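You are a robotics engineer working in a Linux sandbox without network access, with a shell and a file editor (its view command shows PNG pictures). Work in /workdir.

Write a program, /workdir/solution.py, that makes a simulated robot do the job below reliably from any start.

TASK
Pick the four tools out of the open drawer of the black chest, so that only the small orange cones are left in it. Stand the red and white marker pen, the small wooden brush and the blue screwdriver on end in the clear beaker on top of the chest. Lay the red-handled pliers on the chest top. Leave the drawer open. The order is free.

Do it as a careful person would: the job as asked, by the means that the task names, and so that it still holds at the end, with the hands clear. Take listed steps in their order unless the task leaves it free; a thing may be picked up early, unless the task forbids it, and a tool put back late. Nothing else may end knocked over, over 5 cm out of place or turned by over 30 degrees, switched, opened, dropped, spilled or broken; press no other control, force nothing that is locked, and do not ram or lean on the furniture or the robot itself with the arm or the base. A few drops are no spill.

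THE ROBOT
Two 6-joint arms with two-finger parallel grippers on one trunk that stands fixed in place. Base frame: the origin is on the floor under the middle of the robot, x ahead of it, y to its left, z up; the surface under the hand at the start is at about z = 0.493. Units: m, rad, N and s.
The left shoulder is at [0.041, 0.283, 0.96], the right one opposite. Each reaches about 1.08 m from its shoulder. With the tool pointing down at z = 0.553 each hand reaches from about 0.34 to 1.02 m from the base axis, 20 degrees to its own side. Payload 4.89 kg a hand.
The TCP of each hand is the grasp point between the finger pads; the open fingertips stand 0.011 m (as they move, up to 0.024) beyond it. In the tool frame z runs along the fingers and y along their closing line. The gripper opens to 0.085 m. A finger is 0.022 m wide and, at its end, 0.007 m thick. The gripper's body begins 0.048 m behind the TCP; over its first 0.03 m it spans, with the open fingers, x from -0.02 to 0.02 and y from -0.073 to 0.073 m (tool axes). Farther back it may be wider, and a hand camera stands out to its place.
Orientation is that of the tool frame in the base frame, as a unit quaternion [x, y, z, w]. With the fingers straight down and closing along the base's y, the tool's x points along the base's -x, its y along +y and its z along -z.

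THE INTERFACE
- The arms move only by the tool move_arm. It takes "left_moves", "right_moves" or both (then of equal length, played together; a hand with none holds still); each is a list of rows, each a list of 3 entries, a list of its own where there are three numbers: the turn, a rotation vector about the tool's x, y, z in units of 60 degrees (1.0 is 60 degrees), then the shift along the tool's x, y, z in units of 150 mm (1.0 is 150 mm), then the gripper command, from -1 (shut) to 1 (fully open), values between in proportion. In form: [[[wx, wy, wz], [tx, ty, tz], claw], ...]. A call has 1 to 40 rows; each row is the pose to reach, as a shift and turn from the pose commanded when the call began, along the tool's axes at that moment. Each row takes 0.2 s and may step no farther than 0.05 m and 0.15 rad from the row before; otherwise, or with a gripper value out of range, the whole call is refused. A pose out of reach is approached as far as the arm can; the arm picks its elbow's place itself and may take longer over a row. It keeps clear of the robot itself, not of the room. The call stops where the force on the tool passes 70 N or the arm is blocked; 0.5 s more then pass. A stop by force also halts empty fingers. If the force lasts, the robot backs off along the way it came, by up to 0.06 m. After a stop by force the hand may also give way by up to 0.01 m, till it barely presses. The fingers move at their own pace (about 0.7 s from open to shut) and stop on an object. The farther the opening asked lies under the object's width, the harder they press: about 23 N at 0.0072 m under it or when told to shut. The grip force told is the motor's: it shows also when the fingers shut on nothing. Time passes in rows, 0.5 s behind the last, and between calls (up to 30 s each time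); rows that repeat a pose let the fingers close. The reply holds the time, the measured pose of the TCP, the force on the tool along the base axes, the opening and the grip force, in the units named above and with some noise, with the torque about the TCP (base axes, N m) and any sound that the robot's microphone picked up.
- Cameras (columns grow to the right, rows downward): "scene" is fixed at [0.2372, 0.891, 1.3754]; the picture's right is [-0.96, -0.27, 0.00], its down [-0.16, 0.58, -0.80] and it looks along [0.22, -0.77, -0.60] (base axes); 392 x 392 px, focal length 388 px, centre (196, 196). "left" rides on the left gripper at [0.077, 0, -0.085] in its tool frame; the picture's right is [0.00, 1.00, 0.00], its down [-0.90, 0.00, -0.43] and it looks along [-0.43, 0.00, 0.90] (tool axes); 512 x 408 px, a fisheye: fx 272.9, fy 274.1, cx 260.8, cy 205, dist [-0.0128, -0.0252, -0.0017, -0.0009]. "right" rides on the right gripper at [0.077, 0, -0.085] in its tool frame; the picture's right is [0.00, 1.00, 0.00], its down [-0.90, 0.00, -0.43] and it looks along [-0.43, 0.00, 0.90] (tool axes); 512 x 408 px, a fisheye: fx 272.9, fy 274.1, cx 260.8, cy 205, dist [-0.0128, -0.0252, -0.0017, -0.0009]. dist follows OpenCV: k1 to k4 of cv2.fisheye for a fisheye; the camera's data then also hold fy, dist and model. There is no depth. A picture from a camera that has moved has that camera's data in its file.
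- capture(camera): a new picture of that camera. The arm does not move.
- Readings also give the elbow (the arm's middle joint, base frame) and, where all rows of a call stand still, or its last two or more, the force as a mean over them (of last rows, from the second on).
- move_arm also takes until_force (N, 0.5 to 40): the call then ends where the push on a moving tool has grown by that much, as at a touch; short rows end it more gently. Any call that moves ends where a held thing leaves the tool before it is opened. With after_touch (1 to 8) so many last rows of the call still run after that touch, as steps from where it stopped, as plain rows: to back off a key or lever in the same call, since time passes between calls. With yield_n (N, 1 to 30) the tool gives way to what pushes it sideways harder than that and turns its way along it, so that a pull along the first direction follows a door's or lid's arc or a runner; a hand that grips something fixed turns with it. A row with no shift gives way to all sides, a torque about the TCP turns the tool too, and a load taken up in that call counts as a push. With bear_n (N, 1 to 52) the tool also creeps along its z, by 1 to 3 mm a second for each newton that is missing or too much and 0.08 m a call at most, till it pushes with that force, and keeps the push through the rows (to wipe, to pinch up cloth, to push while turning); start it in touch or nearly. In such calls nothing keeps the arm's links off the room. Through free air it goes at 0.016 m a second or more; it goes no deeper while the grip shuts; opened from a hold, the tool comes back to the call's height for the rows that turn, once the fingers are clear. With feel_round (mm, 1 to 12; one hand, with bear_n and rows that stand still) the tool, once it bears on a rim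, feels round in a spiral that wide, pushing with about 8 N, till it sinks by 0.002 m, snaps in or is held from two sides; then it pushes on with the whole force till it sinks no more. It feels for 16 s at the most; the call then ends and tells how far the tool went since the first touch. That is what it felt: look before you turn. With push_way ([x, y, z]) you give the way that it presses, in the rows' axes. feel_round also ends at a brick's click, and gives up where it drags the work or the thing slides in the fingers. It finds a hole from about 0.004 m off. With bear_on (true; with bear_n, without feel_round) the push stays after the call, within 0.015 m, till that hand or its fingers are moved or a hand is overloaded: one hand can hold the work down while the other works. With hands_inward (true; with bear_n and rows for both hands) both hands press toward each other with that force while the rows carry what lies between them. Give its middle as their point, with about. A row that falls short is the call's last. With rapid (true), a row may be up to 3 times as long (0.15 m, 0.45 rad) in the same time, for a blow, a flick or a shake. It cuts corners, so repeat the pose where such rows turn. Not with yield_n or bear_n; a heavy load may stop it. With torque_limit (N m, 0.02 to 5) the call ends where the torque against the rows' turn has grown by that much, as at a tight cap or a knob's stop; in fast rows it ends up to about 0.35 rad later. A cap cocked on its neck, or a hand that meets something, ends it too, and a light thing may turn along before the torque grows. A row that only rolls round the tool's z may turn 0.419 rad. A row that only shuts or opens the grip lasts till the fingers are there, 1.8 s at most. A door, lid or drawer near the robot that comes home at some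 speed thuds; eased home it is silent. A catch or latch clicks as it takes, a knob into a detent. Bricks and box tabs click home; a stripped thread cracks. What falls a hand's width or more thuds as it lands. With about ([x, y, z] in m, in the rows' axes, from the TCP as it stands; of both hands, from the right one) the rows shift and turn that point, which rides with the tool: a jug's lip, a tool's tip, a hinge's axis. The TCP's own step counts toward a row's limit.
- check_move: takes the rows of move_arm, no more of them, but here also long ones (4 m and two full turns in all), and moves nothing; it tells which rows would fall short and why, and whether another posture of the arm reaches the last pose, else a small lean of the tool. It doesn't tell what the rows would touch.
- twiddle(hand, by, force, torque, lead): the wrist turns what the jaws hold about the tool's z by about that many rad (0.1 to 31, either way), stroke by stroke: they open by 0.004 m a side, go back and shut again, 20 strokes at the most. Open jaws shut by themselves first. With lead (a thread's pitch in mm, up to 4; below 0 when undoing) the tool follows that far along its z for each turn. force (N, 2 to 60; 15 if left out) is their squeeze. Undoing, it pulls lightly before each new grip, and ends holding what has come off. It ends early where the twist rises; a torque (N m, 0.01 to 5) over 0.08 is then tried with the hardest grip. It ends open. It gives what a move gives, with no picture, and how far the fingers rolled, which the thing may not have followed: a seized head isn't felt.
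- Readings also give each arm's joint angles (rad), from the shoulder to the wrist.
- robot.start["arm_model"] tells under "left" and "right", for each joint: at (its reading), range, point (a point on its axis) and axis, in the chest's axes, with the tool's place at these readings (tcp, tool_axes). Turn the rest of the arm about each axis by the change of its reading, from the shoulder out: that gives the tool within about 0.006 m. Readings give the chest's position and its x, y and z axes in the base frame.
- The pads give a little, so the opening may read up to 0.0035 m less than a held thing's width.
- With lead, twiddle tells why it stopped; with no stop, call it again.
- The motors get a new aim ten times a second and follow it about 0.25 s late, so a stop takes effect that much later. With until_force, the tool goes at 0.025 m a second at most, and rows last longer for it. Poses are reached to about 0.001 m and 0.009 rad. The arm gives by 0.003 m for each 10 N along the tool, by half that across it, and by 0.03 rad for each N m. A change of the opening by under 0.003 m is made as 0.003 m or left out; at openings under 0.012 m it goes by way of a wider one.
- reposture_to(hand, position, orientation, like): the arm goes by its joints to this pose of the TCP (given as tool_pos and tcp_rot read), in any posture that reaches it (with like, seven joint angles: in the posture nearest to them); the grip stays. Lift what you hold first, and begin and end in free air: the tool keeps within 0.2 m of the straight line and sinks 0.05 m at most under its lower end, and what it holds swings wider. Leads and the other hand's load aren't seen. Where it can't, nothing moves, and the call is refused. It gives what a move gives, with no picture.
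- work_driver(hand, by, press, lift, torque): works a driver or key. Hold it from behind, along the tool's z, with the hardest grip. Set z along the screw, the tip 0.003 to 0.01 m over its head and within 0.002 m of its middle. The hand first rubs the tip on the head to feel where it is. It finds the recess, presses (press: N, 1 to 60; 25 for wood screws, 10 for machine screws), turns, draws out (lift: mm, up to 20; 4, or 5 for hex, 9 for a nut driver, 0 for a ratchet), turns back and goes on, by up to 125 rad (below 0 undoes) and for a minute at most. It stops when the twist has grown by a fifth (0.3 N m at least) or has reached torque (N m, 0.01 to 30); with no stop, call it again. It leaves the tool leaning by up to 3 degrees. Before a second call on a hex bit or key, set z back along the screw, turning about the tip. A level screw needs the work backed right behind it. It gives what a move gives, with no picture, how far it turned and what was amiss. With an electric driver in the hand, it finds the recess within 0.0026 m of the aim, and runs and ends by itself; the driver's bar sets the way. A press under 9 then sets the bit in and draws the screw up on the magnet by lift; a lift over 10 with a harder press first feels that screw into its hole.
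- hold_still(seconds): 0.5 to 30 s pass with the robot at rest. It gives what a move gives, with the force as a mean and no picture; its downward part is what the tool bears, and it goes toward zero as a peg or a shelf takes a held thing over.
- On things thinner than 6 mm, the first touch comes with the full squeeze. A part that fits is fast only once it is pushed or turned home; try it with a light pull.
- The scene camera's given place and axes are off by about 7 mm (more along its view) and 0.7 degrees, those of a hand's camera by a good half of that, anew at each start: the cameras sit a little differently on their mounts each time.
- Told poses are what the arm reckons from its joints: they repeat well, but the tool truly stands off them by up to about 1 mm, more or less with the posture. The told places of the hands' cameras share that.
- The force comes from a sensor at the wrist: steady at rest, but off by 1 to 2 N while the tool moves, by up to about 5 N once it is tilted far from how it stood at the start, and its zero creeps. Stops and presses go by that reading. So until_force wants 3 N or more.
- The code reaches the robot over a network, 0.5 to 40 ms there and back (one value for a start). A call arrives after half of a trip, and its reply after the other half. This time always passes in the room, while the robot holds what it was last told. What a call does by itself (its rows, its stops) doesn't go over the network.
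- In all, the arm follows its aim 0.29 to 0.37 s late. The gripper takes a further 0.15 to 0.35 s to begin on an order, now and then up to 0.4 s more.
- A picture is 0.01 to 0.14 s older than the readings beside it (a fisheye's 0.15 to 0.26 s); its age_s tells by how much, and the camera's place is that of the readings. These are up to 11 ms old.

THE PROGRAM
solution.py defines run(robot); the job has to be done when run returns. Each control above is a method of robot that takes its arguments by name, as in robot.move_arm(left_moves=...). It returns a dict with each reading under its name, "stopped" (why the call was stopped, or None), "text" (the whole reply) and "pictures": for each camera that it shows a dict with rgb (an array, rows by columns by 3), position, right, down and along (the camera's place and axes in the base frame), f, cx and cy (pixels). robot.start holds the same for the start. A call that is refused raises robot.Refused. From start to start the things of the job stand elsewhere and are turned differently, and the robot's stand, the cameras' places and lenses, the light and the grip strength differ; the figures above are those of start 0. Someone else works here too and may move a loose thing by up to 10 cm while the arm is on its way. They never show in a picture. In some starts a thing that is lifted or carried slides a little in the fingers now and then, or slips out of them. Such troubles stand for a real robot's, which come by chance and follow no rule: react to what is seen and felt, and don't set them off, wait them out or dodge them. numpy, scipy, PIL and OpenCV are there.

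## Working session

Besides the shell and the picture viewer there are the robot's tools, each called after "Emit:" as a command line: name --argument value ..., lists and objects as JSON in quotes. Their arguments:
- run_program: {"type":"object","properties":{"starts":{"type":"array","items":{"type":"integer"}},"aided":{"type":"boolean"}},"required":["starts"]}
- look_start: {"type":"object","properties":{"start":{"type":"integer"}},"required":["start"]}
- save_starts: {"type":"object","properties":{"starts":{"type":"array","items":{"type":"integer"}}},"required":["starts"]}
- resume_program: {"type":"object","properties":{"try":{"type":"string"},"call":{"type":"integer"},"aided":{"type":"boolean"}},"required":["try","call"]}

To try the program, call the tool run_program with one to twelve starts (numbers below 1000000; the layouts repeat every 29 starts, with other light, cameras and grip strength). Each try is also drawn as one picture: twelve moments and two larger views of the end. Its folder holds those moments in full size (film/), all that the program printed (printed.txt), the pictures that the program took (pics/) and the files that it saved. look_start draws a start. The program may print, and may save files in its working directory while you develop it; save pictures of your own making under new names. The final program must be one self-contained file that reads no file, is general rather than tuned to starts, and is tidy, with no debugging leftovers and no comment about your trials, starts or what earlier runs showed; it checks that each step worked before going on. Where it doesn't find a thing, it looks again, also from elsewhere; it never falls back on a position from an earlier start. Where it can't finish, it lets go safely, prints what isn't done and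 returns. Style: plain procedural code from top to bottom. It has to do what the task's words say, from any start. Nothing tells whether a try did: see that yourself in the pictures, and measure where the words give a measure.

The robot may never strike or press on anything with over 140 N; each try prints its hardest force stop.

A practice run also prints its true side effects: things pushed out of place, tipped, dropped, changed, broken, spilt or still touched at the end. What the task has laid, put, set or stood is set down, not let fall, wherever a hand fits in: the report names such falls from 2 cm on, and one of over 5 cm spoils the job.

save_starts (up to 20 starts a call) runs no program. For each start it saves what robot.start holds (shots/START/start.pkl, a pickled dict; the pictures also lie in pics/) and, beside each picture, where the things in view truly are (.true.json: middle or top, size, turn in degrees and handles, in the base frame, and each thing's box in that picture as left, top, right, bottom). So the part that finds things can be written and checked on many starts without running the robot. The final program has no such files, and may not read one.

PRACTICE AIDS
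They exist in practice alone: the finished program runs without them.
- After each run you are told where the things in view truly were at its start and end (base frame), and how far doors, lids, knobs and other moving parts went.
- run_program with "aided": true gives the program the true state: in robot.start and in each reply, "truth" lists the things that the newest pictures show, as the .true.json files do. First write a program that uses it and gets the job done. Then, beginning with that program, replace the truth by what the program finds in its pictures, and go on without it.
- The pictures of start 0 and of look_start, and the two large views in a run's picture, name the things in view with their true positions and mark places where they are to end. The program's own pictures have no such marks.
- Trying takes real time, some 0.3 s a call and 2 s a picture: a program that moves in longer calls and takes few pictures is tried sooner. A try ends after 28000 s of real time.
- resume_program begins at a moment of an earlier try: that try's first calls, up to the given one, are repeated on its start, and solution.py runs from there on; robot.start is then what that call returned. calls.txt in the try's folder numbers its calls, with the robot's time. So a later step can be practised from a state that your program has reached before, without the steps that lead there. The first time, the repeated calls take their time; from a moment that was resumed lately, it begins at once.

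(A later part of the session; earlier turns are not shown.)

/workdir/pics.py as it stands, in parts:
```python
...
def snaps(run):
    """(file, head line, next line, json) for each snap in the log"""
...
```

```bash
cd /workdir && cat parts/4_look.py parts/5_plan.py
```

```text
# ---------------------------------------------------------------- looking around

def look(hand, target, yaws, pitches, distances):
    """A picture of the target from the first of these viewpoints that the hand can take, or None.

    A hand that holds a tool looks past it on one side."""
    opening, load = bulk_of(hand)
    sides = (0.0,) if load is None else (0.22, -0.22)
    options = list(itertools.product(pitches, yaws, distances, sides))
    frames = np.array([orient(yaw, np.radians(pitch)) for pitch, yaw, _, _ in options])
    places = np.array([target - frame @ (CAMERA_PLACE + distance * unit([-0.11, side, 0.99]))
                       for frame, (_, _, distance, side) in zip(frames, options)])
    free = np.flatnonzero(clearance(hand, places, frames, FULL_OPENING if load is None else opening, load=load) > 0.02)
    if len(free) == 0:
        return None
    bring(hand, places[free[0]], frames[free[0]], FULL_OPENING if load is None else None)
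    return snap(hand)


def nearest_hand(target):
    return min(HANDS, key=lambda hand: abs(target[1] - world.base[hand][1]) - 0.3 * (hand == world.active))


def look_at(target, distance, hand=None):
    """A picture of a place in the drawer or on the chest top, from as steep a viewpoint as there is."""
    pitches = (0, -10, 10, -20, 20) if target[2] < OPENING_TOP else (-10, -25, -35, -45, -55)
    return look(hand or nearest_hand(target), target, np.pi + np.array([0.0, -0.4, 0.4]), pitches,
                (distance, distance + 0.06, distance + 0.12))


def trust(thing):
    return thing.score + 0.5 * thing.seen + 0.5 * thing.steepness


def note_cones(cones):
    """Add cones not known so far; where the known ones have all moved, so has the drawer."""
    shifts = []
    for cone in cones:
        offsets = [cone.place - known.place for known in world.cones]
        nearest = min(offsets, key=np.linalg.norm, default=UP)
        if np.linalg.norm(nearest) > 0.028:
            world.cones.append(cone)
        elif cone.steepness > 0.85:
            shifts.append(nearest @ heading(world.chest[2]))
    if len(shifts) > 3 and abs(np.median(shifts)) > 0.004 and world.calibrated:
        log('    drawer moved', np.round(shifts, 4))
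        world.chest[3] += np.median(shifts)
        for thing in world.cones + [thing for thing in world.lying.values() if thing.surface == FLOOR]:
            thing.place += np.median(shifts) * heading(world.chest[2])


def note(picture, surface=FLOOR, expected=()):
    """Bring the lists of cones and lying tools up to date from a picture of a surface."""
    things = spot(picture, surface, expected)
    log('    see', *[f'{t.name}:{t.score:.2f}/{t.seen:.2f}/{t.steepness:.2f}/{t.spread:.2f}@{t.place[:2].round(4)},{np.degrees(t.yaw) % 360:.0f}' for t in things if t.name != 'cone'], sum(t.name == 'cone' for t in things), len(world.cones))
    note_cones([thing for thing in things if thing.name == "cone" and thing.seen > 0.99])
    for thing in things:
        known = world.lying.get(thing.name)
        if thing.name != "cone" and (known is None or trust(thing) > trust(known)):
            world.lying[thing.name] = thing


def drawer_overviews():
    return [from_chest([np.mean(drawer_span()), y, FLOOR]) for y in (-0.3, 0.1)]


def calibrate(hand, overview):
    """Find the cones, and from several views of them the mounting error of the hand's camera.

    Returns the first picture, which shows the hand's part of the drawer."""
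    pictures = []
    for target in [overview] + [from_chest([np.mean(drawer_span()), y, FLOOR]) for y in (-0.2, -0.4, 0.0, 0.3)]:
        pictures += filter(None, [look(hand, target, [np.pi], [5, -5, -15], [0.42, 0.36])])
        if pictures and len(world.cones) < 4:
            note(pictures[-1])
        if pictures and len(world.cones) >= 4:
            break
    else:
        raise Trouble("the cones are not to be seen")
    middle = np.mean([cone.place for cone in world.cones], 0)
    side = 1 if hand == "right" else -1
    views = [([np.pi / 2], [5 * side, -10, -20], [0.22, 0.26]), ([-0.2 * side, -0.5 * side], [5], [0.3]),
             ([-np.pi / 2], [25, 15], [0.22, 0.26]), ([np.pi], [0], [0.2, 0.24]),
             ([2.4], [10, 0], [0.2, 0.26]), ([-2.4], [10, 0], [0.2, 0.26]), ([np.pi], [15], [0.3])]
    for count, view in enumerate(views):
        pictures += filter(None, [look(hand, middle, *view)])
        fit = fit_mount(pictures, world.cones) if count >= 3 else None
        if fit and fit.error < 0.6:
            log(hand, 'mount', fit.mount.round(4), fit.error, fit.count, len(world.cones))
            world.mount[hand] = fit.mount
            for cone, place in zip(world.cones, fit.places):
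                cone.place[:2] = place
            return pictures[0]
    raise Trouble(f"the {hand} camera could not be calibrated")


def sight_beaker(picture, reach, least=0.25):
    """Whether a picture from close by shows the beaker within reach of where it was; notes its place."""
    place, score, next_best = spot_beaker(picture, world.beaker, reach)
    log('  rim', place.round(4), round(score, 2), round(next_best, 2))
    if score < max(least, 1.25 * next_best):
        return False
    world.beaker = place
    return True


def find_beaker(hand):
    """Look over the chest top for the beaker, and make sure of it from close by."""
    stops = [from_chest([-0.02, y, BEAKER_RIM - 0.04]) for y in (-0.4, -0.25, -0.52, -0.1, 0.1)]
    if world.beaker is not None:
        stops.insert(0, world.beaker - 0.04 * UP)
    for stop in stops:
        overview = look(hand, stop, [np.pi], [-25, -35, -45], [0.4])
        if overview is None:
            continue
        place, score, next_best = spot_beaker(overview, stop, 0.24)
        log('beaker', place.round(4), round(score, 2), round(next_best, 2))
        if score > 0.22:
            world.beaker = place
            close = look_at(place - 0.02 * UP, 0.32 if hand in world.held else 0.24, hand)
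            if close and sight_beaker(close, 0.04):
                return
    raise Trouble("the beaker is not to be seen")


def lose(name, place):
    world.lying.pop(name, None)
    world.last_seen[name] = place


def search(name):
    """Look for a tool: first where it was last, then over the drawer and the chest top, from high and from close."""
    lane, last = np.mean(drawer_span()), world.last_seen.get(name)
    high = drawer_overviews() + [from_chest([-0.05, y, TOP]) for y in (-0.4, -0.05, 0.3)]
    close = [from_chest([lane + x, y, FLOOR]) for y in (-0.45, -0.2, 0.05, 0.3, 0.48) for x in (-0.08, 0.08)]
    close += [from_chest([x, y, TOP]) for y in (-0.52, -0.32, -0.1) for x in (-0.1, 0.1)]
    views = [(target, 0.4) for target in high] + [(target, 0.25) for target in close]
    if last is not None:
        surface = TOP if last[2] > TOP and to_chest(last)[0] > extent(TOP)[0, 0] else FLOOR
        below = from_chest([*np.clip(to_chest(last)[:2], *(extent(surface) + [[0.05], [-0.05]])), surface])
        views.sort(key=lambda view: np.linalg.norm(view[0] - below) - 2 * view[1])
        views.insert(0, (below, 0.27))
    for target, distance in views:
        picture = look_at(target, distance)
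        if picture:
            note(picture, FLOOR if target[2] < OPENING_TOP else TOP)
        if name in world.lying:
            return
    raise Trouble(f"the {name} is not to be seen")


# ---------------------------------------------------------------- planning

def width_at(name, spot):
    discs = outline(name)
    near = discs[np.abs(discs[:, 0] - spot) < 0.011]
    return 2 * (np.abs(near[:, 1]) + near[:, 2]).max()


def make_grip(hand, name, spot, facing, pitch, spare):
    """A pinch across a lying tool, with the fingertips just off the surface.

    The camera's side of the hand looks along facing * u. The record holds the tool's place in the hand."""
    width, pitch = width_at(name, spot), np.radians(pitch)
    along, up = np.array([np.cos(pitch), 0, np.sin(pitch)]), np.array([np.sin(pitch), 0, -np.cos(pitch)])
    corner = np.array([-FINGER_HALF_WIDTH * np.sign(pitch), 0.0, finger_reach(width)])
    line = corner + (THICKNESS[name] / 2 - FINGER_GAP) * up + np.outer(np.arange(-0.03, 0.03, 0.0005), along)
    contact = line[(np.abs(line[:, 0]) < FINGER_HALF_WIDTH) & (line[:, 2] < corner[2])].mean(0)
    grip = Record(hand=hand, name=name, spot=spot, facing=facing, pitch=pitch, width=width, along=along,
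                  slipped=False,
                  opening=min(width + spare, FULL_OPENING), contact=contact, middle=contact - facing * spot * along)
    return shape_load(grip)


def shape_load(grip):
    """Add the held tool's spheres and its far end, in the tool frame."""
    discs = outline(grip.name)
    middles = grip.middle + np.outer(grip.facing * discs[:, 0], grip.along) + np.outer(discs[:, 1], [0, 1, 0])
    grip.spheres = np.column_stack([middles, np.minimum(discs[:, 2], THICKNESS[grip.name] / 2)])
    grip.foot = grip.middle + max(grip.facing * strip[i] for strip in SHAPES[grip.name] for i in (0, 3)) / 1000 * grip.along
    return grip


def grip_pose(grip, places, yaws):
    """The TCP's poses for this grip on a tool that lies at these places."""
    frames = orient(np.asarray(yaws) + (np.pi if grip.facing < 0 else 0.0), grip.pitch)
    return places - frames @ grip.middle, frames


def hover(places, frames):
    return places + 0.03 * UP - 0.06 * frames[..., 2]


def grip_room(grip, places, yaws, enough=0.0):
    """The least clearance of the hand on its way in to this grip, for each place of the tool."""
    places, frames = grip_pose(grip, np.reshape(places, (-1, 3)), np.reshape(yaws, -1))
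    room = clearance(grip.hand, places, frames, grip.opening, without=(grip.name,), touching=True)
    for share in (1.0, 0.5, 0.25, 0.75):
        left = room > enough
        if left.any():
            on_way = places[left] + share * (hover(places[left], frames[left]) - places[left])
            room[left] = np.minimum(room[left], clearance(grip.hand, on_way, frames[left], grip.opening,
                                                          without=(grip.name,)))
    return room


def carrying_grips(thing):
    return [make_grip(hand, thing.name, spot, facing, pitch, spare + 2 * splay(spot - 0.011, 1, thing.spread))
            for spare in (0.022, 0.012) for pitch in (0, 15, -15, 30, -30, 45, -45) for spot in CARRY_SPOTS[thing.name]
            for hand in HANDS for facing in (1, -1)]


def standing_grips(name):
    """Slanted grips near one end, so that a turn of the hand by less than a right angle stands the tool up."""
    return [make_grip(hand, name, spot, -np.sign(spot), pitch, 0.022)
            for hand in HANDS for pitch in (45, 35, 25) for spot in STAND_SPOTS[name]]


def usable(grips, thing):
    """Those of the grips that have room at a lying tool: the roomy ones first, else in the order given."""
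    rooms = [grip_room(grip, thing.place, thing.yaw)[0] for grip in grips]
    order = sorted(range(len(grips)), key=lambda i: -min(int(rooms[i] / 0.004), 3))
    return [grips[i] for i in order if rooms[i] > 0.003]


def free_places(name, surface):
    """Places and yaws at which a tool can lie well clear of everything."""
    low, high = extent(surface)
    grid = np.array(list(itertools.product(np.arange(low[0] + 0.06, high[0] - 0.05, 0.02),
                                           np.arange(low[1] + 0.08, high[1] - 0.07, 0.03),
                                           np.radians(np.arange(0, 360, 15)))))
    places = from_chest(np.column_stack([grid[:, :2], np.full(len(grid), surface + THICKNESS[name] / 2)]))
    yaws = grid[:, 2] + world.chest[2]
    discs = outline(name)[::2]
    points = (places[:, None] + discs[:, :1] * heading(yaws)[:, None] + discs[:, 1:2] * heading(yaws + np.pi / 2)[:, None])
    local = to_chest(points)
    free = ((local[..., :2] > low + 0.04) & (local[..., :2] < high - 0.04)).all((1, 2))
    free[free] = (post_gaps(points[free], posts(without=(name,))).min((1, 2)) > 0.04) \
        & (box_gaps(local[free], furniture()[2:]).min((1, 2)) > (0.04 if surface == FLOOR else 0.018))
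    if surface == TOP:
        free &= np.linalg.norm(places[:, :2] - world.beaker[:2], axis=1) > 0.22
    return places[free], yaws[free]


def plan_lay(grip, thing, surface, next_grips=()):
    """The nearest free place to lay a tool with this grip, such that one of the next grips has room there."""
    places, yaws = free_places(thing.name, surface)
    order = np.argsort(np.linalg.norm(places - thing.place, axis=1) + 0.03 * angle_between(yaws, thing.yaw))
    places, yaws = places[order], yaws[order]
    for following in next_grips or [None]:
        fit = posture(grip.hand, *grip_pose(grip, places, yaws))[0]
        if following:
            fit &= posture(following.hand, *grip_pose(following, places, yaws))[0]
        for chunk in np.array_split(np.flatnonzero(fit), 1 + fit.sum() // 100):
            if following and len(chunk):
                chunk = chunk[np.minimum.reduce([grip_room(following, places[chunk] + shift, yaws[chunk], 0.015)
                                                 for shift in 0.012 * heading(np.arange(3) * 2.1)]) > 0.015]
            if len(chunk):
                chunk = chunk[grip_room(grip, places[chunk], yaws[chunk], 0.015) > 0.015]
            if len(chunk):
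                return grip_pose(grip, places[chunk[0]], yaws[chunk[0]])
    return None


def disc_places(name, places, yaws):
    """The middles of a tool's discs, for any array of its places and yaws."""
    discs = outline(name)
    return (places[..., None, :] + discs[:, :1] * heading(yaws)[..., None, :]
            + discs[:, 1:2] * heading(yaws + np.pi / 2)[..., None, :])


def pushes(thing):
    """How a tool slides and swings under pushes at its sides and ends, in steps of 5 mm.

    The pliers' handles are pushed from outside only, since they would swing open. Returns the tool's places and
    yaws, the places of the contact, the push's directions, and which steps do no harm."""
    name, discs = thing.name, outline(thing.name)
    rows = [(*disc, way, way) for disc in discs for way in (np.pi / 2, -np.pi / 2)
            if abs(disc[0]) > 0.01 and disc[1] * way <= 0]
    rows += [(*disc, way, way + skew) for disc, way in ((discs[0], 0.0), (discs[-1], np.pi))
             for skew in (-0.3, 0.0, 0.3) if disc[1] == 0]
    u, v, radius, inward, force = np.array(rows).T[..., None]
    u, v = u - radius * np.cos(inward), v - radius * np.sin(inward)
    spin = (u * np.sin(force) - v * np.cos(force)) / 0.05 ** 2
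    step = 0.005 / np.hypot(np.cos(force) - spin * v, np.sin(force) + spin * u)
    yaws = thing.yaw + spin * step * np.arange(15)
    shifts = step[..., None] * heading(yaws + force)
    places = thing.place + np.cumsum(shifts, 1) - shifts
    front, back = drawer_span()
    depth = to_chest(disc_places(name, places, yaws))[..., 0]
    by_wall = np.maximum((front + discs[:, 2] - depth).max(2), 0) - np.maximum((depth + discs[:, 2] - back).max(2), 0)
    by_wall -= by_wall[:, :1]
    places += by_wall[..., None] * heading(world.chest[2])
    harmless = (np.abs(yaws - thing.yaw) < 1.0) & (by_wall * np.cos(yaws + force - world.chest[2]) > -0.001)
    points = disc_places(name, places, yaws)
    harmless &= np.abs(to_chest(points)[..., 1]).max(2) < DRAWER_SIDE
    for others, margin in ((posts(without=TOOLS), 0.025), (posts(without=(name,)), 0.005)):
        gaps = (post_gaps(points, others).min(3) - discs[:, 2]).min(2)
        harmless &= gaps > np.minimum(margin, gaps[:, :1] - 0.002)
    contacts = places + u[..., None] * heading(yaws) + v[..., None] * heading(yaws + np.pi / 2)
    return places, yaws, contacts, heading(yaws + inward), np.logical_and.accumulate(harmless, 1)


def pushing_holds(hand, height, top):
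    """Ways to hold the shut hand with its lowest edge at a height over the surface.

    For each: the frame, the TCP's offset from a point on the surface, and the pads under top as seen from there."""
    spheres, count = hand_spheres(0.0)
    frames = np.array([orient(world.chest[2] + way * np.pi / 6, tilt) @ turn(UP, twist * np.pi / 2)
                       for tilt in (0.2, 0.4, 0.55, 0.68) for way in range(12) for twist in range(4)])
    balls, radii = spheres[:count, :3] @ frames.transpose(0, 2, 1), spheres[:count, 3]
    heights = height - (balls[..., 2] - radii).min(1)
    low = balls[..., 2] + heights[:, None] < top
    middles = (balls * low[..., None]).sum(1) / low.sum(1)[:, None] * [1, 1, 0]
    return Record(hand=hand, frames=frames, offsets=np.outer(heights, UP) - middles,
                  balls=(balls - middles[:, None]) * low[..., None], radii=radii * low)


def fit_push(both_holds, thing, contacts, ways=None):
    """The roomiest way to lead the shut fingers along the contacts, beside the tool or (without ways) on it."""
    fits = []
    for holds in both_holds:
        paths = contacts * [1, 1, 0] + thing.surface * UP + holds.offsets[:, None]
        rise = hover(0 * UP, holds.frames)
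        if ways is not None:
            reach = (np.einsum("hbk,sk->hsb", holds.balls, ways) + holds.radii[:, None]).max(2)
            paths -= (reach + 0.004 * (np.arange(len(ways)) == 0))[..., None] * ways
        checks = [(paths[:, step] + share * rise, (thing.name,), 0.0)
                  for share in (0, 1, 0.5, 0.25, 0.75) for step in (0, -1, len(contacts) // 2)]
        if ways is not None:
            checks += [(paths[:, 0] + share * rise, (), 0.004) for share in (0.0, 0.15)]
        gaps = np.full(len(paths), 0.008)
        for places, without, grace in checks:
            left = gaps > 0.002
            if left.any():
                gaps[left] = np.minimum(gaps[left], grace + clearance(holds.hand, places[left], holds.frames[left], 0.0,
                                                                      without, touching=True))
        fits += [Record(hand=holds.hand, places=paths[i], frame=holds.frames[i], gap=gaps[i], pressing=ways is None)
                 for i in np.flatnonzero(gaps > 0.002)]
    return max(fits, key=lambda fit: fit.gap - 0.01 * fit.frame[2, 2], default=None)


def plan_push(thing):
    """The push with shut fingers that best brings a tool out to where it can be gripped; or None."""
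    name, thickness = thing.name, THICKNESS[thing.name]
    lane = np.mean(drawer_span())
    places, yaws, contacts, ways, harmless = pushes(thing)
    index, last = np.nonzero(harmless & np.isin(np.arange(15), (0, 4, 7, 10, 14)))
    grips = [grip for grip in carrying_grips(thing) if grip.opening > grip.width + 0.02 and abs(grip.pitch) < 0.6]
    room = np.max([clearance(grip.hand, *grip_pose(grip, places[index, last], yaws[index, last]), grip.opening,
                             (name,), touching=True) for grip in grips], 0)
    sideways = np.abs(ways[index, 0] @ heading(thing.yaw + np.pi / 2))
    worth = np.minimum(room, 0.024) + 0.012 * sideways - 0.2 * np.abs(to_chest(places[index, last])[:, 0] - lane)
    holds = [pushing_holds(hand, 0.35 * thickness - 0.0018, max(thickness, 0.011)) for hand in HANDS]
    for option in np.argsort(0.0001 * last - worth):
        if last[option] and (name not in DRAW_SPOTS or room[option] > 0.008 and sideways[option] > 0.5):
            steps = index[option], slice(last[option] + 1)
            plan = fit_push(holds, thing, contacts[steps], ways[steps])
            if plan:
                plan.place, plan.yaw, plan.after = places[steps][-1], yaws[steps][-1], room[option]
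                return plan
    way = heading(world.chest[2]) * np.sign(lane - to_chest(thing.place)[0])
    holds = [pushing_holds(hand, thickness, thickness + 0.0045) for hand in HANDS]
    for begin, spot in itertools.product((-0.003, 0.0, 0.002, 0.004), DRAW_SPOTS.get(name, ())):
        plan = fit_push(holds, thing, lay_out(thing, (spot, 0.0)) + np.outer(np.linspace(begin, 0.035, 8), way))
        if plan:
            plan.place, plan.yaw, plan.after = thing.place + (0.012 if name=='marker' else 0.035) * way, thing.yaw, -1
            return plan
    return None


def standing_pose(grip, bearing, foot, lean):
    """The TCP's pose with the held tool's far end at foot and its top leaning by the level vector lean (rad)."""
    slant = np.arctan2(grip.along[2], grip.along[0])
    frame = turn(np.cross(UP, lean), 1.0) @ orient(bearing + np.pi, slant - np.pi / 2)
    return foot - frame @ grip.foot, frame


def plan_stand(grip):
    """How to stand a held tool in the beaker, leaning toward the rim apart from the others; or None.

    The plan's poses: over the beaker's mouth, in its mouth, and standing."""
    centre, radius, taken = world.beaker * [1, 1, 0], THICKNESS[grip.name] / 2, list(world.stood.values())
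    rim = world.beaker + BEAKER_RADIUS * heading(np.linspace(0, 2 * np.pi, 48))
    obstacles = np.vstack([rim] + [centre + heading(side) * (0.028 + 0.2 * (z - BEAKER_RIM)) + z * UP
                                   for side in taken for z in np.linspace(BEAKER_RIM, STOOD_TOP - 0.006, 5)])
    sizes = np.where(np.arange(len(obstacles)) < len(rim), 0.002, 0.008)
    hand_parts, _ = hand_spheres(grip.width + RELEASE)
    off_centre = 0.021 - 2 * radius
    lean = (BEAKER_BORE - radius - 0.005 - off_centre) / (BEAKER_RIM - BEAKER_BOTTOM)
    out = centre - world.base[grip.hand]
    plans = []
    for bearing in np.arctan2(out[1], out[0]) + np.radians([0, 15, -15, 30, -30, 45, -45, 60, -60]):
        for side in bearing + np.radians(np.arange(0, 360, 30)):
            foot = centre + off_centre * heading(side)
            poses = [standing_pose(grip, bearing, foot + (STOOD_TOP + 0.015) * UP, 0 * UP),
                     standing_pose(grip, bearing, foot + (BEAKER_RIM - 0.01) * UP, 0 * UP),
                     standing_pose(grip, bearing, foot + BEAKER_BOTTOM * UP, lean * heading(side))]
            parts = poses[-1][0] + hand_parts[:, :3] @ poses[-1][1].T
            near = (np.linalg.norm(parts[:, None] - obstacles, axis=2) - hand_parts[:, 3:] - sizes).min()
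            apart = min([angle_between(side, other) for other in taken], default=0)
            plans.append(Record(poses=poses, side=side, bearing=bearing, near=near, apart=apart))
    places, frames = [np.array([pose[i] for plan in plans for pose in plan.poses]) for i in (0, 1)]
    rooms = clearance(grip.hand, places, frames, grip.width + RELEASE, without=("beaker",)).reshape(-1, 3).min(1)
    for plan, room in zip(plans, rooms):
        off_far_side = abs(angle_between(plan.side, plan.bearing) - 1.0) * (len(taken) < 2)
        plan.worth = min(room, 0.02) + 2 * min(plan.near, 0.01) + 0.012 * min(plan.apart, 1.6) - 0.01 * off_far_side
        plan.room = room
    plans = [plan for plan, room in zip(plans, rooms) if room > 0.008]
    return max(plans, key=lambda plan: round(plan.worth, 3), default=None)


def final_grips(name):
    """The standing grips that leave the fingers most room at the beaker."""
    options = [(grip, plan.near) for grip in standing_grips(name) for plan in [plan_stand(grip)] if plan]
    enough = min(0.009, max([near for _, near in options], default=0) - 0.002)
    return [grip for grip, near in options if near > enough]
```

```bash
cd /workdir && cat parts/6_act.py parts/9_run.py; cat off.py lg.sh pics.py; ls; ls runs
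```

```text
# ---------------------------------------------------------------- handling

def touch_down(hand, place, frame, beyond=0.005):
    """Lower the hand to a pose until it touches. Returns how far above the pose that was, or None."""
    stopped = slide(hand, place + 0.005 * UP, frame, 0.004, until_force=4) \
        or slide(hand, place - beyond * UP, frame, 0.0008, until_force=3)
    return pose_of(hand)[0][2] - place[2] if stopped else None


def back_off(hand):
    place, frame = pose_of(hand)
    if slide(hand, hover(place, frame), step=0.005, until_force=8):
        slide(hand, pose_of(hand)[0] - 0.06 * frame[:, 2], step=0.005, until_force=8)


def displacement(thing, before):
    ends = [(-0.06, 0.0), (0.06, 0.0)]
    return np.linalg.norm(lay_out(thing, ends) - lay_out(before, ends), axis=1).max()


def sight(hand, name):
    """Look at a tool from close by and note where it lies now. Returns how far that is from where it was."""
    before = world.lying[name]
    lose(name, before.place)
    note(snap(hand), before.surface, [before])
    if name not in world.lying:
        raise Trouble(f"the {name} is not where it was")
    return displacement(world.lying[name], before)


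def push(name, plan):
    hand, thing = plan.hand, world.lying[name]
    log('push', name, hand, plan.pressing, plan.after, plan.gap, 'to', plan.place.round(4), np.degrees(plan.yaw) % 360)
    bring(hand, hover(plan.places[0], plan.frame), plan.frame, 0.0)
    for seen in spot(snap(hand), thing.surface, [thing]):
        if seen.name == name and displacement(seen, thing) > 0.015:
            lose(name, seen.place)
            raise Trouble(f"the {name} is not where it was")
    if plan.pressing:
        early = touch_down(hand, plan.places[0], plan.frame, 0.006)
        if early is not None and early < 0.005:
            places = np.linspace(plan.places[0], plan.places[-1], 18) + early * UP
            follow(hand, places, [plan.frame] * 18, bear_n=4, push_way=(-UP @ plan.frame).tolist())
    else:
        slide(hand, plan.places[0], plan.frame, 0.003, until_force=4)
        early = pose_of(hand)[0][2] - plan.places[0][2]
        if early < THICKNESS[name] / 2:
            follow(hand, plan.places[1:] + max(early, 0) * UP, [plan.frame] * (len(plan.places) - 1), until_force=12)
            slide(hand, pose_of(hand)[0] + 0.003 * unit(plan.places[-2] - plan.places[-1]))
    back_off(hand)
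    lose(name, (thing.place + plan.place) / 2)


def has_slipped(grip):
    return grip.slipped or opening_of(grip.hand) < 0.4 * grip.width


def check_hold(grip):
    if has_slipped(grip):
        raise Trouble(f"the {grip.name} slipped out of the fingers")


def pick(grip):
    hand, name = grip.hand, grip.name
    log('pick', name, hand, np.degrees(grip.pitch).round(), grip.spot, grip.facing, grip.opening)
    thing = world.lying[name]
    place, frame = grip_pose(grip, thing.place, thing.yaw)
    bring(hand, hover(place, frame), frame, grip.opening)
    moved = sight(hand, name)
    thing = world.lying[name]
    if moved > 0.015 or grip_room(grip, thing.place, thing.yaw)[0] < 0.001:
        raise Trouble(f"the {name} lies otherwise than planned")
    place, frame = grip_pose(grip, thing.place, thing.yaw)
    slide(hand, hover(place, frame), frame)
    sink = FINGER_GAP - (finger_reach(grip.width) - finger_reach(grip.opening)) * frame[2, 2]
    early = touch_down(hand, place - sink * UP, frame)
    log('  early', early)
    lose(name, thing.place)
    if early is None or abs(early) > 0.0035:
        back_off(hand)
        raise Trouble(f"the fingers did not meet the surface beside the {name}")
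    slide(hand, place + early * UP, frame, 0.004)
    set_opening(hand, 0.0)
    if not 0.5 * grip.width < opening_of(hand) < grip.width + 0.008:
        set_opening(hand, grip.opening)
        back_off(hand)
        raise Trouble(f"the fingers missed the {name}")
    world.held[hand] = grip
    stopped = slide(hand, place + 0.012 * UP, frame, 0.004) or slide(hand, hover(place, frame), frame)
    check_hold(grip)
    if stopped:
        raise Trouble(f"the {name} could not be lifted")
    log('    lifted', snap(hand) and '')


def as_laid(grip, surface):
    """The held tool's record, as if it were let go here."""
    place, frame = pose_of(grip.hand)
    along = grip.facing * frame @ grip.along
    return Record(name=grip.name, place=place + frame @ grip.middle, yaw=np.arctan2(along[1], along[0]), spread=0.0,
                  surface=surface, score=0, seen=0, steepness=0)


def lay(grip, place, frame, surface):
    """Set the held tool down and see that it lies there."""
    hand, name = grip.hand, grip.name
    travel(hand, hover(place, frame), frame)
    log('    over', snap(hand) and '')
    early = touch_down(hand, place, frame)
    log('  lay', early)
    check_hold(grip)
    if early is not None and early > 0.006:
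        slide(hand, place, frame, 0.002, until_force=8)
    world.lying[name] = as_laid(grip, surface)
    set_opening(hand, grip.opening)
    del world.held[hand]
    back_off(hand)
    if surface == TOP: return snap(hand)
    sight(hand, name)


def aim_at_beaker(grip):
    """Look at the beaker past the held tool, wherever it stands by now, and plan the way in."""
    plan = plan_stand(grip)
    bearings = (plan.bearing if plan else 0.0) + np.array([0.0, -0.4, 0.4])
    picture = look(grip.hand, world.beaker - 0.02 * UP, bearings + np.pi, (-42, -30, -18), (0.31, 0.35))
    if picture is None or not sight_beaker(picture, 0.12):
        find_beaker(grip.hand)
    plan = plan_stand(grip)
    if plan is None:
        raise Trouble(f"the {grip.name} cannot be brought to the beaker")
    return plan


def lower_into_beaker(grip, plan):
    """Whether the held tool went in through the rim and down to the bottom; if not, it is drawn up again."""
    hand, aim = grip.hand, world.beaker
    over, inside, standing = plan.poses
    log('  plan', np.degrees([plan.bearing, plan.side, plan.side - plan.bearing]).round(), round(plan.near, 4))
    travel(hand, *over)
    if not slide(hand, *inside, 0.003, until_force=3) and sight_beaker(snap(hand), 0.02, 0.17) \
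            and np.linalg.norm(world.beaker - aim) < 0.008:
        early = touch_down(hand, standing[0] + world.beaker - aim, standing[1], 0.012)
        log('  stand', early)
        if early is not None and early < 0.02 and not has_slipped(grip):
            return True
        slide(hand, *inside, 0.005)
    slide(hand, *over, 0.005)
    check_hold(grip)
    return False


def stand(grip):
    hand, name = grip.hand, grip.name
    for _ in range(3):
        plan = aim_at_beaker(grip)
        if lower_into_beaker(grip, plan):
            break
    else:
        raise Trouble(f"the {name} does not go into the beaker")
    set_opening(hand, grip.width + RELEASE)
    del world.held[hand]
    world.stood[name] = plan.side
    place, frame = pose_of(hand)
    slide(hand, place - 0.05 * frame[:, 2], step=0.005)
    slide(hand, place - 0.10 * frame[:, 2])
    sight_beaker(snap(hand), 0.03)


def advance(name):
    """Take the next step with a tool: deliver it if it can be gripped for that, else bring it to lie better."""
    if name not in world.lying:
        search(name)
    thing = world.lying[name]
    finals = [] if name == "pliers" else final_grips(name)
    for grip in usable(finals, thing):
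        pick(grip)
        stand(grip)
        world.done.add(name)
        return
    for grip in usable(carrying_grips(thing), thing):
        surface = TOP if name == "pliers" else FLOOR
        goal = plan_lay(grip, thing, surface, finals)
        if goal:
            pick(grip)
            lay(grip, *goal, surface)
            if name == "pliers":
                world.done.add(name)
            return
    plan = plan_push(thing) if thing.surface == FLOOR else None
    if plan is None:
        raise Trouble(f"there is no way to get at the {name}")
    push(name, plan)


def empty_hands():
    """After trouble: note what has slipped, and lay what is still held back in the drawer."""
    for hand, grip in list(world.held.items()):
        thing = as_laid(grip, FLOOR)
        if has_slipped(grip):
            del world.held[hand]
            lose(grip.name, thing.place)
        else:
            goal = plan_lay(grip, thing, FLOOR)
            if goal is None:
                raise Trouble(f"there is no place to lay the {grip.name}")
            lay(grip, *goal, FLOOR)


# ---------------------------------------------------------------- the job

def first_pictures():
    return [as_picture(hand, world.robot.start["pictures"][hand], FULL_OPENING) for hand in HANDS]


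def get_bearings():
    """Find the chest, the beaker and what lies in the drawer, and calibrate both hand cameras."""
    world.chest, _ = find_chest(first_pictures())
    find_beaker("right")
    overviews = [calibrate(hand, target) for hand, target in zip(HANDS, drawer_overviews())]
    world.chest, _ = find_chest(first_pictures(), world.chest)
    log(world.chest)
    world.lying = {}
    for picture in overviews:
        note(picture)
    world.calibrated = True


def work():
    """Work on one tool at a time; one that resists is left for later."""
    setbacks = dict.fromkeys(TOOLS, 0)
    for _ in range(60):
        open_names = [name for name in TOOLS if name not in world.done and setbacks[name] < 9]
        if not open_names:
            return
        name = min(open_names, key=lambda name: setbacks[name] // 3)
        try:
            empty_hands()
            advance(name)
        except Trouble as trouble:
            print(trouble)
            log('TROUBLE', trouble)
            setbacks[name] += 5 if 'not to be seen' in str(trouble) else 1


def run(robot):
    world.robot, world.reading, world.active, world.calibrated = robot, robot.start, None, False
    world.base = {h: np.add(robot.start["arm_model"][h]["point"][0], robot.start["chest position"]) for h in HANDS}
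    world.mount = {hand: np.zeros(6) for hand in HANDS}
    world.asked = {hand: FULL_OPENING for hand in HANDS}
    world.cones, world.beaker, world.done = [], None, set()
    world.lying, world.last_seen, world.held, world.stood = {}, {}, {}, {}
    get_bearings()
    work()
    empty_hands()
    for hand in HANDS:
        park(hand)
    for name in TOOLS:
        if name not in world.done:
            print(f"not done: the {name}")
import subprocess; subprocess.run('cat parts/[0-8]*.py > sol.py',shell=True,cwd='/workdir')
from lib import shot,truth,load,save,montage,gamma
import numpy as np,time,glob,cv2,sys
import sol
from sol import *
def init(s):
    d=shot(s%29); world.mount={h:np.zeros(6) for h in HANDS}; world.reading=d
    world.base={h:np.add(d['arm_model'][h]['point'][0],d['chest position']) for h in HANDS}
    world.asked = {h: FULL_OPENING for h in HANDS}
    world.cones, world.lying, world.held, world.stood, world.beaker, world.done = [], {}, {}, {}, None, []
    world.chest=np.array([*truth(s%29)['black chest top']['top'][:2],0,-0.537])
def pic(f,opening=0.085):
    return as_picture('left' if 'left' in f.split('/')[-1] else 'right',load(f),opening)
NAMES={'pliers':'pliers','marker':'marker pen','brush':'dusting brush','screwdriver':'precision screwdriver'}
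def err(s,t):
    if t.name=='cone': return ''
    T=truth(s%29)[NAMES[t.name]]; yaw=np.radians(180 if t.name=='screwdriver' else T['yaw']); d=t.place-T['centre']
    return f"({d@heading(yaw)*1000:.1f},{d@heading(yaw+np.pi/2)*1000:.1f},{(np.degrees(t.yaw-yaw)+180)%360-180:.1f})"
def true_world(s):
    init(s); T=truth(s%29)
    world.cones=[Record(name='cone',place=from_chest([x,y,FLOOR+0.0025]),yaw=0.,spread=0.) for x in (-0.446,-0.376) for y in (-0.32,-0.26,-0.2)]
    for n,full in NAMES.items():
        yaw=np.radians(180 if n=='screwdriver' else T[full]['yaw']); c=np.array(T[full]['centre'])
        if n=='pliers': c=c+0.008*heading(yaw+np.pi/2)
        c[2]=FLOOR+THICKNESS[n]/2
        world.lying[n]=Record(name=n,place=c,yaw=yaw,surface=FLOOR,spread=0.)
    world.beaker=np.array([*T['lab beaker']['centre'][:2],BEAKER_RIM])
    world.reading=dict(world.reading)
    for h in HANDS: world.reading[h+'_tool_pos']=[0.46,world.base[h][1]*1.15,1.16]
def gs(g): return f'{g.hand[0]}{np.degrees(g.pitch):.0f}'
import re
def from_run(run):
    L=open(f'runs/{run}/log.txt').read(); init(int(run.split('start')[1]))
    world.mount={h:np.array(re.search(h+r' mount \[(.*?)\]',L).group(1).split(),float) for h in HANDS}
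    world.done=[]
def ts(t): return f'{t.name[:4]}:{t.score:.2f}/{t.seen:.2f}/{t.spread:.2f}@{t.place[:2].round(4)},{np.degrees(t.yaw)%360:.0f}'
from pics import snaps,tile
def snap_pic(run,s):
    f,_,_,j=s; world.held={}
    if j['grip']:
        n,sp,fa,pi=j['grip']; world.held={j['hand']:make_grip(j['hand'],n,sp,fa,pi,0.022)}
    world.chest=np.array(j['chest']); world.stood=j['stood']
    return pic(f,j['opening'])
def tru(s,name):
    return next((t for t in s[3]['truth'] or [] if name in t['name']),None)
#!/bin/bash
# compact log: drop plain moves
grep -v -E '^    (left|right) [0-9]+ .* None$' runs/$1*/log.txt | grep -v -E 'stopped in row [0-9]+ \(? ?$' | grep -v -E '^    (lifted|over)' | grep -v -E '^    snap (left|right) [0-9.]+ *$' | sed -e 's/; the commanded pose is now the measured one//' -e 's/screwdriver/scr/g' -e 's/\(\.[0-9]\{4\}\)[0-9]*/\1/g' | cut -c1-${2:-170}
import sys,glob,cv2,re,json,os
from lib import *
def snaps(run):
    """(file, head line, next line, json) for each snap in the log"""
    d=glob.glob(f'runs/{run}')[0]; fs=[f for f in sorted(glob.glob(d+'/pics/*.png'),key=lambda f:int(f.split('/')[-1].split('_')[0])) if '/000_' not in f]
    L=open(d+'/log.txt').read().split('\n'); idx=[i for i,l in enumerate(L) if l.startswith('    snap')]
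    J=[json.loads(l) for l in open(d+'/snaps.jsonl')] if os.path.exists(d+'/snaps.jsonl') else [None]*len(fs)
    out=[]
    for f,i,j in zip(fs,idx,J):
        head=next((l for l in L[i::-1] if l and not l.startswith(' ')),'')
        out.append((f,head,L[i+1],j))
    return out
def tile(f,label='',crop=(0,340,50,470)):
    im=gamma(load(f)['rgb'][crop[0]:crop[1],crop[2]:crop[3]],0.75).copy(); cv2.putText(im,f.split('/')[1][9:]+' '+f.split('/')[-1][:-4]+' '+label,(3,im.shape[0]-6),0,0.45,(255,255,0),1); return im
__pycache__
b1.py
b2.py
b3.py
b4.py
beak.pkl
beak2.pkl
build.sh
draw.py
dump.py
ed.py
lg.sh
lib.py
m1.py
m2.py
m3.py
m4.py
mounts.pkl
off.py
parts
parts_bak1
pics
pics.py
runs
shots
show.py
sol.py
solution.py
start0
t1.py
t2.py
t3.py
t4.py
t5.py
t6.py
t7.py
tl.py
v
002_start1
004_start13
005_start0
005_start16
005_start24
005_start3
005_start6
005_start8
006_start0
007_start0
008_start16
008_start6
008_start8
009_start34
009_start35
009_start37
009_start45
010_start31
010_start37
010_start52
010_start56
011_start38
011_start40
011_start41
011_start44
```

```bash
cd /workdir && ./lg.sh 011_start38 150 | grep -n -B12 -A6 -m2 "did not meet" | head -70
```

```text
6-[ 1.0534  0.2570  -0.0022  -0.5357]
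7-    see pliers:0.93/1.00/0.86/0.01@[0.7411 0.1808],86 scr:0.91/1.00/0.94/0.00@[ 0.6154 -0.1842],180 brush:0.89/1.00/0.73/0.00@[0.6686 0.3264],167 mark
8-    see brush:0.91/1.00/1.00/0.00@[0.6703 0.3263],167 pliers:0.86/1.00/0.92/0.01@[0.7409 0.1796],85 marker:0.78/1.00/0.93/0.00@[0.5891 0.2245],86 0 6
9-pick pliers left 15.0 0.005 1 0.0690
10-    see brush:0.90/1.00/0.86/0.00@[0.6707 0.3248],167 pliers:0.87/1.00/0.98/0.01@[0.7411 0.1788],86 marker:0.76/1.00/0.80/0.00@[0.5882 0.224 ],86 0 6
11-  early -3.9789e-05
12-    left 8 {} t 153 [0.7403 0.1639 0.6065] [-1.1 -0.3 -0.7] 0.0198 stopped in row 8 (left hand): the held thing left the tool
13-TROUBLE the pliers slipped out of the fingers
14-    see brush:0.92/1.00/0.92/0.00@[0.671 0.326],167 pliers:0.87/1.00/0.99/0.01@[0.7419 0.1617],81 scr:0.86/0.95/0.74/0.00@[ 0.6145 -0.178 ],179 marker
15-pick pliers left 0.0 -0.015 1 0.0729
16-    see pliers:0.86/1.00/0.95/0.01@[0.741  0.1607],82 marker:0.75/1.00/0.76/0.00@[0.5881 0.2234],86 1 6
17-  early 0.0111
18:TROUBLE the fingers did not meet the surface beside the pliers
19-    see brush:0.92/1.00/0.92/0.00@[0.6711 0.3262],167 pliers:0.88/1.00/0.98/0.23@[0.7536 0.1078],45 scr:0.86/0.95/0.74/0.00@[ 0.6145 -0.1781],179 mark
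20-pick pliers left 0.0 -0.015 -1 0.085
21-    see pliers:0.90/1.00/0.90/0.23@[0.7541 0.1069],45 3 6
22-  early 0.0106
23:TROUBLE the fingers did not meet the surface beside the pliers
24-push marker left False 0.0383 0.0072 to [0.654  0.2122 0.502 ] 67.0214
25-    see brush:0.92/1.00/0.90/0.00@[0.6709 0.3246],167 marker:0.86/1.00/0.97/0.00@[0.6503 0.2106],62 pliers:0.82/0.95/0.80/0.22@[0.7516 0.1072],45 1 6
26-pick marker right 25.0 -0.054 1.0 0.038
27-    see brush:0.86/1.00/0.79/0.00@[0.6702 0.3246],167 pliers:0.84/0.98/0.82/0.23@[0.7565 0.1067],44 marker:0.80/1.00/0.97/0.00@[0.6508 0.2111],62 0 6
28-  early 5.9879e-05
29-    snap right 0.0166 inhand along 0 y 2 across 1 tilt 1
```

```bash
cd /workdir && cat lib.py; cat tl.py; cat t4.py; cat parts/x_drop.py
```

```text
import numpy as np, cv2, json, pickle
from scipy.spatial.transform import Rotation as Rot
def project(cam, P):
    d = np.asarray(P, float) - cam["position"]
    x, y, z = d @ np.asarray(cam["right"]), d @ np.asarray(cam["down"]), d @ np.asarray(cam["along"])
    if "dist" in cam:
        r = np.maximum(np.hypot(x, y), 1e-9); t = np.arctan2(r, z); k = cam["dist"]; t2=t*t
        s = t * (1 + t2*(k[0] + t2*(k[1] + t2*(k[2] + t2*k[3])))) / r
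        s = np.where(t<1.35,s,1e3/r)
    else:
        s = 1 / np.maximum(z, 1e-6)
    return np.stack([cam["cx"] + cam["f"] * x * s, cam["cy"] + cam.get("fy", cam["f"]) * y * s], -1)
def ray(cam, uv):
    uv=np.asarray(uv,float)
    x=(uv[...,0]-cam['cx'])/cam['f']; y=(uv[...,1]-cam['cy'])/cam.get('fy',cam['f'])
    if 'dist' in cam:
        td=np.maximum(np.hypot(x,y),1e-9); t=td.copy(); k=cam['dist']
        for _ in range(12):
            t2=t*t; t=td/(1 + t2*(k[0] + t2*(k[1] + t2*(k[2] + t2*k[3]))))
        x,y,z=x/td*np.sin(t),y/td*np.sin(t),np.cos(t)
    else: z=np.ones_like(x)
    d=x[...,None]*np.asarray(cam['right'])+y[...,None]*np.asarray(cam['down'])+z[...,None]*np.asarray(cam['along'])
    return d/np.linalg.norm(d,axis=-1,keepdims=True)
def onz(cam,uv,z):
    d=ray(cam,uv); p=np.asarray(cam['position'])
    return p+d*((z-p[2])/d[...,2])[...,None]
def tri(obs):
    A=np.zeros((3,3));b=np.zeros(3)
    for cam,uv in obs:
        d=ray(cam,uv); M=np.eye(3)-np.outer(d,d); A+=M; b+=M@cam['position']
    p=np.linalg.solve(A,b)
    return p.round(4),[float(np.linalg.norm(project(c,p)-uv).round(1)) for c,uv in obs]
def load(path):
    c=json.load(open(path.replace('.png','.json'))); c={k:(np.array(v) if isinstance(v,list) else v) for k,v in c.items()}
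    c['rgb']=cv2.imread(path)[...,::-1].copy(); return c
def shot(s): return pickle.load(open(f'/workdir/shots/{s}/start.pkl','rb'))
def truth(s):
    T={}
    for c in ['scene','left','right']:
        for t in json.load(open(f'/workdir/shots/{s}/pics/000_{c}.true.json'))['things']: T[t['name']]=t
    return T
def save(name,im): cv2.imwrite(f'/workdir/v/{name}.png',np.ascontiguousarray(im[...,::-1] if im.ndim==3 else im))
def montage(ims,n):
    h=max(i.shape[0] for i in ims); w=max(i.shape[1] for i in ims)
    ims=[np.pad(i if i.ndim==3 else np.dstack([i]*3),((0,h-i.shape[0]),(0,w-i.shape[1]),(0,0))) for i in ims]
    while len(ims)%n: ims.append(np.zeros_like(ims[0]))
    return np.vstack([np.hstack(ims[i:i+n]) for i in range(0,len(ims),n)])
def gamma(im,g=0.6): return (255*(im/255.)**g).astype(np.uint8)
def drawbox(im,cam,lo,hi,col,k=1):
    import itertools
    for ax in range(3):
        o=[a for a in range(3) if a!=ax]
        for s in itertools.product([0,1],repeat=2):
            P=np.zeros((40,3)); P[:,ax]=np.linspace(lo[ax],hi[ax],40)
            for a,b in zip(o,s): P[:,a]=(lo,hi)[b][a]
            uv=(project(cam,P)+0.5)*k-0.5
            for a,b in zip(uv[:-1],uv[1:]):
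                if np.abs(a).max()<3000 and np.abs(b).max()<3000: cv2.line(im,tuple((a*16).astype(int)),tuple((b*16).astype(int)),col,1,cv2.LINE_AA,4)
from pics import *
# timeline of true changes
last={}
for s in snaps(sys.argv[1]):
    for t in s[3]['truth'] or []:
        if 'centre' not in t or 'drawer' in t['name'] or 'swivel' in t['name']: continue
        n=t['name'].split()[-1]; c=np.array(t['centre'])
        if s[3]['grip'] and s[3]['grip'][0] in t['name']: continue
        if n not in last or np.linalg.norm(c-last[n])>0.006:
            if n in last: print(s[0].split('/')[-1][:-4],s[1][:28],'|',n,t['centre'],t['yaw'],t['tilt'])
            last[n]=c
from off import *
import pickle
M=pickle.load(open('mounts.pkl','rb'))
for s in [0,3,6,8,16,24]:
    init(s); world.mount=M[s]; fs=[f for f in sorted(glob.glob(f'runs/005_start{s}/pics/*.png')) if '000_' not in f]
    P=[pic(f) for f in fs]
    for i in (3,8,5,7):
        t0=time.time(); th=spot(P[i])
        print(s,i,' '.join(f'{t.name[:4]}:{t.score:.2f}/{t.seen:.1f}{err(s,t)}' for t in th if t.name!='cone'),'cones',[int(t.score*100) for t in th if t.name=='cone'],round(time.time()-t0,1))
# ---------------------------------------------------------------- the job

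def first_pictures():
    return [as_picture(hand, world.robot.start["pictures"][hand], FULL_OPENING) for hand in HANDS]


def get_bearings():
    """Find the chest, the beaker and what lies in the drawer, and calibrate both hand cameras."""
    world.chest, _ = find_chest(first_pictures())
    find_beaker("right")
    overviews = [calibrate(hand, target) for hand, target in zip(HANDS, drawer_overviews())]
    world.chest, _ = find_chest(first_pictures(), world.chest)
    log(world.chest)
    world.lying = {}
    for picture in overviews:
        note(picture)
    world.calibrated = True


def work():
    """Work on one tool at a time; one that resists is left for later."""
    setbacks = dict.fromkeys(TOOLS, 0)
    for _ in range(60):
        open_names = [name for name in TOOLS if name not in world.done and setbacks[name] < 9]
        if not open_names:
            return
        name = min(open_names, key=lambda name: setbacks[name] // 3)
        try:
            empty_hands()
            advance(name)
        except Trouble as trouble:
            print(trouble)
            log('TROUBLE', trouble)
            setbacks[name] += 5 if 'not to be seen' in str(trouble) else 1


def run(robot):
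    world.robot, world.reading, world.active, world.calibrated = robot, robot.start, None, False
    world.base = {h: np.add(robot.start["arm_model"][h]["point"][0], robot.start["chest position"]) for h in HANDS}
    world.mount = {hand: np.zeros(6) for hand in HANDS}
    world.asked = {hand: FULL_OPENING for hand in HANDS}
    world.cones, world.beaker, world.done = [], None, set()
    world.lying, world.last_seen, world.held, world.stood = {}, {}, {}, {}
    get_bearings()
    global stand
    normal = stand
    count = [0]
    def dropping(grip):
        hand = grip.hand
        plan = aim_at_beaker(grip)
        count[0] += 1
        which = (count[0] + int(world.beaker[0] * 1000)) % 3
        place, frame = pose_of(hand) if which == 0 else plan.poses[0]
        if which == 2: place = place - 0.08 * heading(plan.bearing) + [0, 0.06 if to_chest(world.beaker)[1] < -0.4 else -0.06, 0]
        travel(hand, place, frame)
        log('DROP', grip.name, which, to_chest(place + frame @ grip.foot))
        set_opening(hand, 0.06)
        del world.held[hand]
        for target, distance in ((world.beaker - 0.02 * UP, 0.26), (world.beaker * [1, 1, 0] + TOP * UP, 0.36)):
            look_at(target, distance, hand)
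    stand = dropping
    work()
    for y in (-0.4, -0.05): look_at(from_chest([-0.05, y, TOP]), 0.4)
    for y in (-0.52, -0.32, -0.1):
        for x in (-0.1, 0.1): look_at(from_chest([x, y, TOP]), 0.25)
```

```bash
cd /workdir && grep -n -A32 -m1 "^pick pliers" runs/011_start44/log.txt | cut -c1-200; python3 - <<'E'
from pics import *
S=snaps('011_start44')
for s in S:
    n=int(s[0].split('/')[-1].split('_')[0])
    if 55<n<100:
        print(n,s[3]['time'],[(t['name'][:6],np.round(t['centre'],3).tolist(),t['yaw'],t['tilt']) for t in s[3]['truth'] if 'plier' in t['name'] or 'cone' in t['name']])
E
```

```text
37:pick pliers left 0.0 0.005 1 0.06891675067163791
38-    left 4 {} t 127 [ 0.6992 -0.0051  0.6091] [-0.1  0.4 -0.2] 0.0692 None
39-    left 17 {} t 131 [ 0.751  -0.1013  0.6052] [0.1 0.3 0.4] 0.0692 None
40-    snap left 0.0692 
41-    see pliers:0.92/1.00/0.92/0.02@[ 0.7538 -0.0936],262 screwdriver:0.90/1.00/0.82/0.00@[ 0.6119 -0.1841],180 3 6
42-    left 1 {} t 139 [ 0.7533 -0.0992  0.6054] [0.  0.2 0. ] 0.0692 None
43-    left 23 {'until_force': 4} t 144 [ 0.7535 -0.0983  0.5149] [0.5 0.1 0.2] 0.0692 None
44-    left 13 {'until_force': 3} t 147 [ 0.7538 -0.0986  0.51  ] [ 0.  -0.1  1. ] 0.0692 stopped in row 10 
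45-  early 0.00020837572398191284
46-    left 2 {} t 148 [ 0.7524 -0.0993  0.5155] [ 0.2 -0.2 -0.4] 0.0692 None
47-    left 4 {} t 151 [ 0.7521 -0.0997  0.5178] [-0.4  0.1  4.5] 0.014 None
48-    left 4 {} t 153 [ 0.7519 -0.0996  0.5175] [ 0.4 -0.1 -0.5] 0.0689 None
49-    left 18 {'until_force': 8} t 158 [ 0.7524 -0.0994  0.6054] [-0.1 -0.1 -0.4] 0.0689 None
50-TROUBLE the fingers missed the pliers
51-    left 22 {} t 163 [ 0.7869 -0.0938  0.7958] [-0.1  0.2 -0.4] 0.0689 None
52-    left 4 {} t 165 [ 0.7868 -0.0937  0.7956] [-0.4  0.  -0.3] 0.0851 None
53-    snap left 0.0851 
54-    see brush:0.90/1.00/0.92/0.00@[0.8211 0.0297],101 marker:0.79/1.00/0.75/0.00@[0.5923 0.2165],60 6 6
55-    left 3 {} t 175 [ 0.7433 -0.0453  0.8058] [ 0.4 -0.3 -0.1] 0.0851 None
56-    snap left 0.0851 
57-    see screwdriver:0.92/1.00/0.93/0.00@[ 0.6142 -0.1849],180 brush:0.85/1.00/0.92/0.00@[0.8213 0.029 ],101 marker:0.83/1.00/0.82/0.00@[0.5929 0.2148],60 6 7
58-    left 24 {} t 190 [0.4604 0.4832 1.1596] [ 0.3  0.  -0.1] 0.0851 None
59-    right 20 {} t 195 [ 0.776  -0.1951  0.7777] [-0.4 -1.   0.2] 0.0851 None
60-    snap right 0.0851 
61-    see brush:0.89/1.00/0.80/0.00@[0.8204 0.0298],101 2 7
62-    right 15 {} t 208 [ 0.9004 -0.1467  1.1179] [-0.7 -0.2 -0.6] 0.0851 None
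63-    snap right 0.0851 
64-    see 0 7
65-    right 19 {} t 220 [ 0.4604 -0.4838  1.1613] [ 0.   0.2 -0.2] 0.0851 None
66-    left 16 {} t 224 [0.7441 0.3567 0.8038] [0.3 0.1 0.6] 0.0851 None
67-    snap left 0.0851 
68-    see brush:0.95/1.00/0.73/0.00@[0.8194 0.027 ],101 marker:0.83/1.00/0.92/0.00@[0.5897 0.2082],60 0 7
69-    left 11 {} t 237 [0.7784 0.0543 0.777 ] [ 0.4 -0.2  0.5] 0.0851 None
60 None [('pliers', [0.745, -0.095, 0.501], -98.0, 1), ('track ', [0.679, -0.065, 0.512], -25.0, 0), ('track ', [0.679, -0.005, 0.512], -38.0, 0), ('track ', [0.609, -0.065, 0.512], -64.0, 0), ('track ', [0.609, -0.005, 0.512], -77.0, 0), ('track ', [0.679, 0.055, 0.512], -51.0, 0), ('track ', [0.609, 0.055, 0.512], -90.0, 0)]
75 None [('pliers', [0.706, -0.137, 0.501], -75.0, 1), ('track ', [0.679, -0.005, 0.512], -38.0, 0), ('track ', [0.624, -0.098, 0.512], -121.0, 0), ('track ', [0.606, -0.064, 0.512], -66.0, 0), ('track ', [0.679, 0.055, 0.512], -51.0, 0), ('track ', [0.609, -0.005, 0.512], -77.0, 0), ('track ', [0.609, 0.055, 0.512], -90.0, 0)]
79 None [('pliers', [0.706, -0.137, 0.501], -75.0, 1), ('track ', [0.679, -0.005, 0.512], -38.0, 0), ('track ', [0.679, 0.055, 0.512], -51.0, 0), ('track ', [0.624, -0.098, 0.512], -121.0, 0), ('track ', [0.606, -0.064, 0.512], -66.0, 0), ('track ', [0.609, -0.005, 0.512], -77.0, 0), ('track ', [0.609, 0.055, 0.512], -90.0, 0)]
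84 None [('pliers', [0.706, -0.137, 0.501], -75.0, 1), ('track ', [0.624, -0.098, 0.512], -121.0, 0), ('track ', [0.679, -0.005, 0.512], -38.0, 0), ('track ', [0.606, -0.064, 0.512], -66.0, 0), ('track ', [0.609, -0.005, 0.512], -77.0, 0), ('track ', [0.679, 0.055, 0.512], -51.0, 0), ('track ', [0.609, 0.055, 0.512], -90.0, 0)]
88 None [('pliers', [0.706, -0.137, 0.501], -75.0, 1)]
93 None [('pliers', [0.706, -0.137, 0.501], -75.0, 1), ('track ', [0.679, 0.055, 0.512], -51.0, 0), ('track ', [0.609, 0.055, 0.512], -90.0, 0)]
97 None [('pliers', [0.706, -0.137, 0.501], -75.0, 1), ('track ', [0.679, 0.055, 0.512], -51.0, 0), ('track ', [0.679, -0.005, 0.512], -38.0, 0), ('track ', [0.609, 0.055, 0.512], -90.0, 0), ('track ', [0.609, -0.005, 0.512], -77.0, 0), ('track ', [0.606, -0.064, 0.512], -66.0, 0), ('track ', [0.624, -0.098, 0.512], -121.0, 0)]
```

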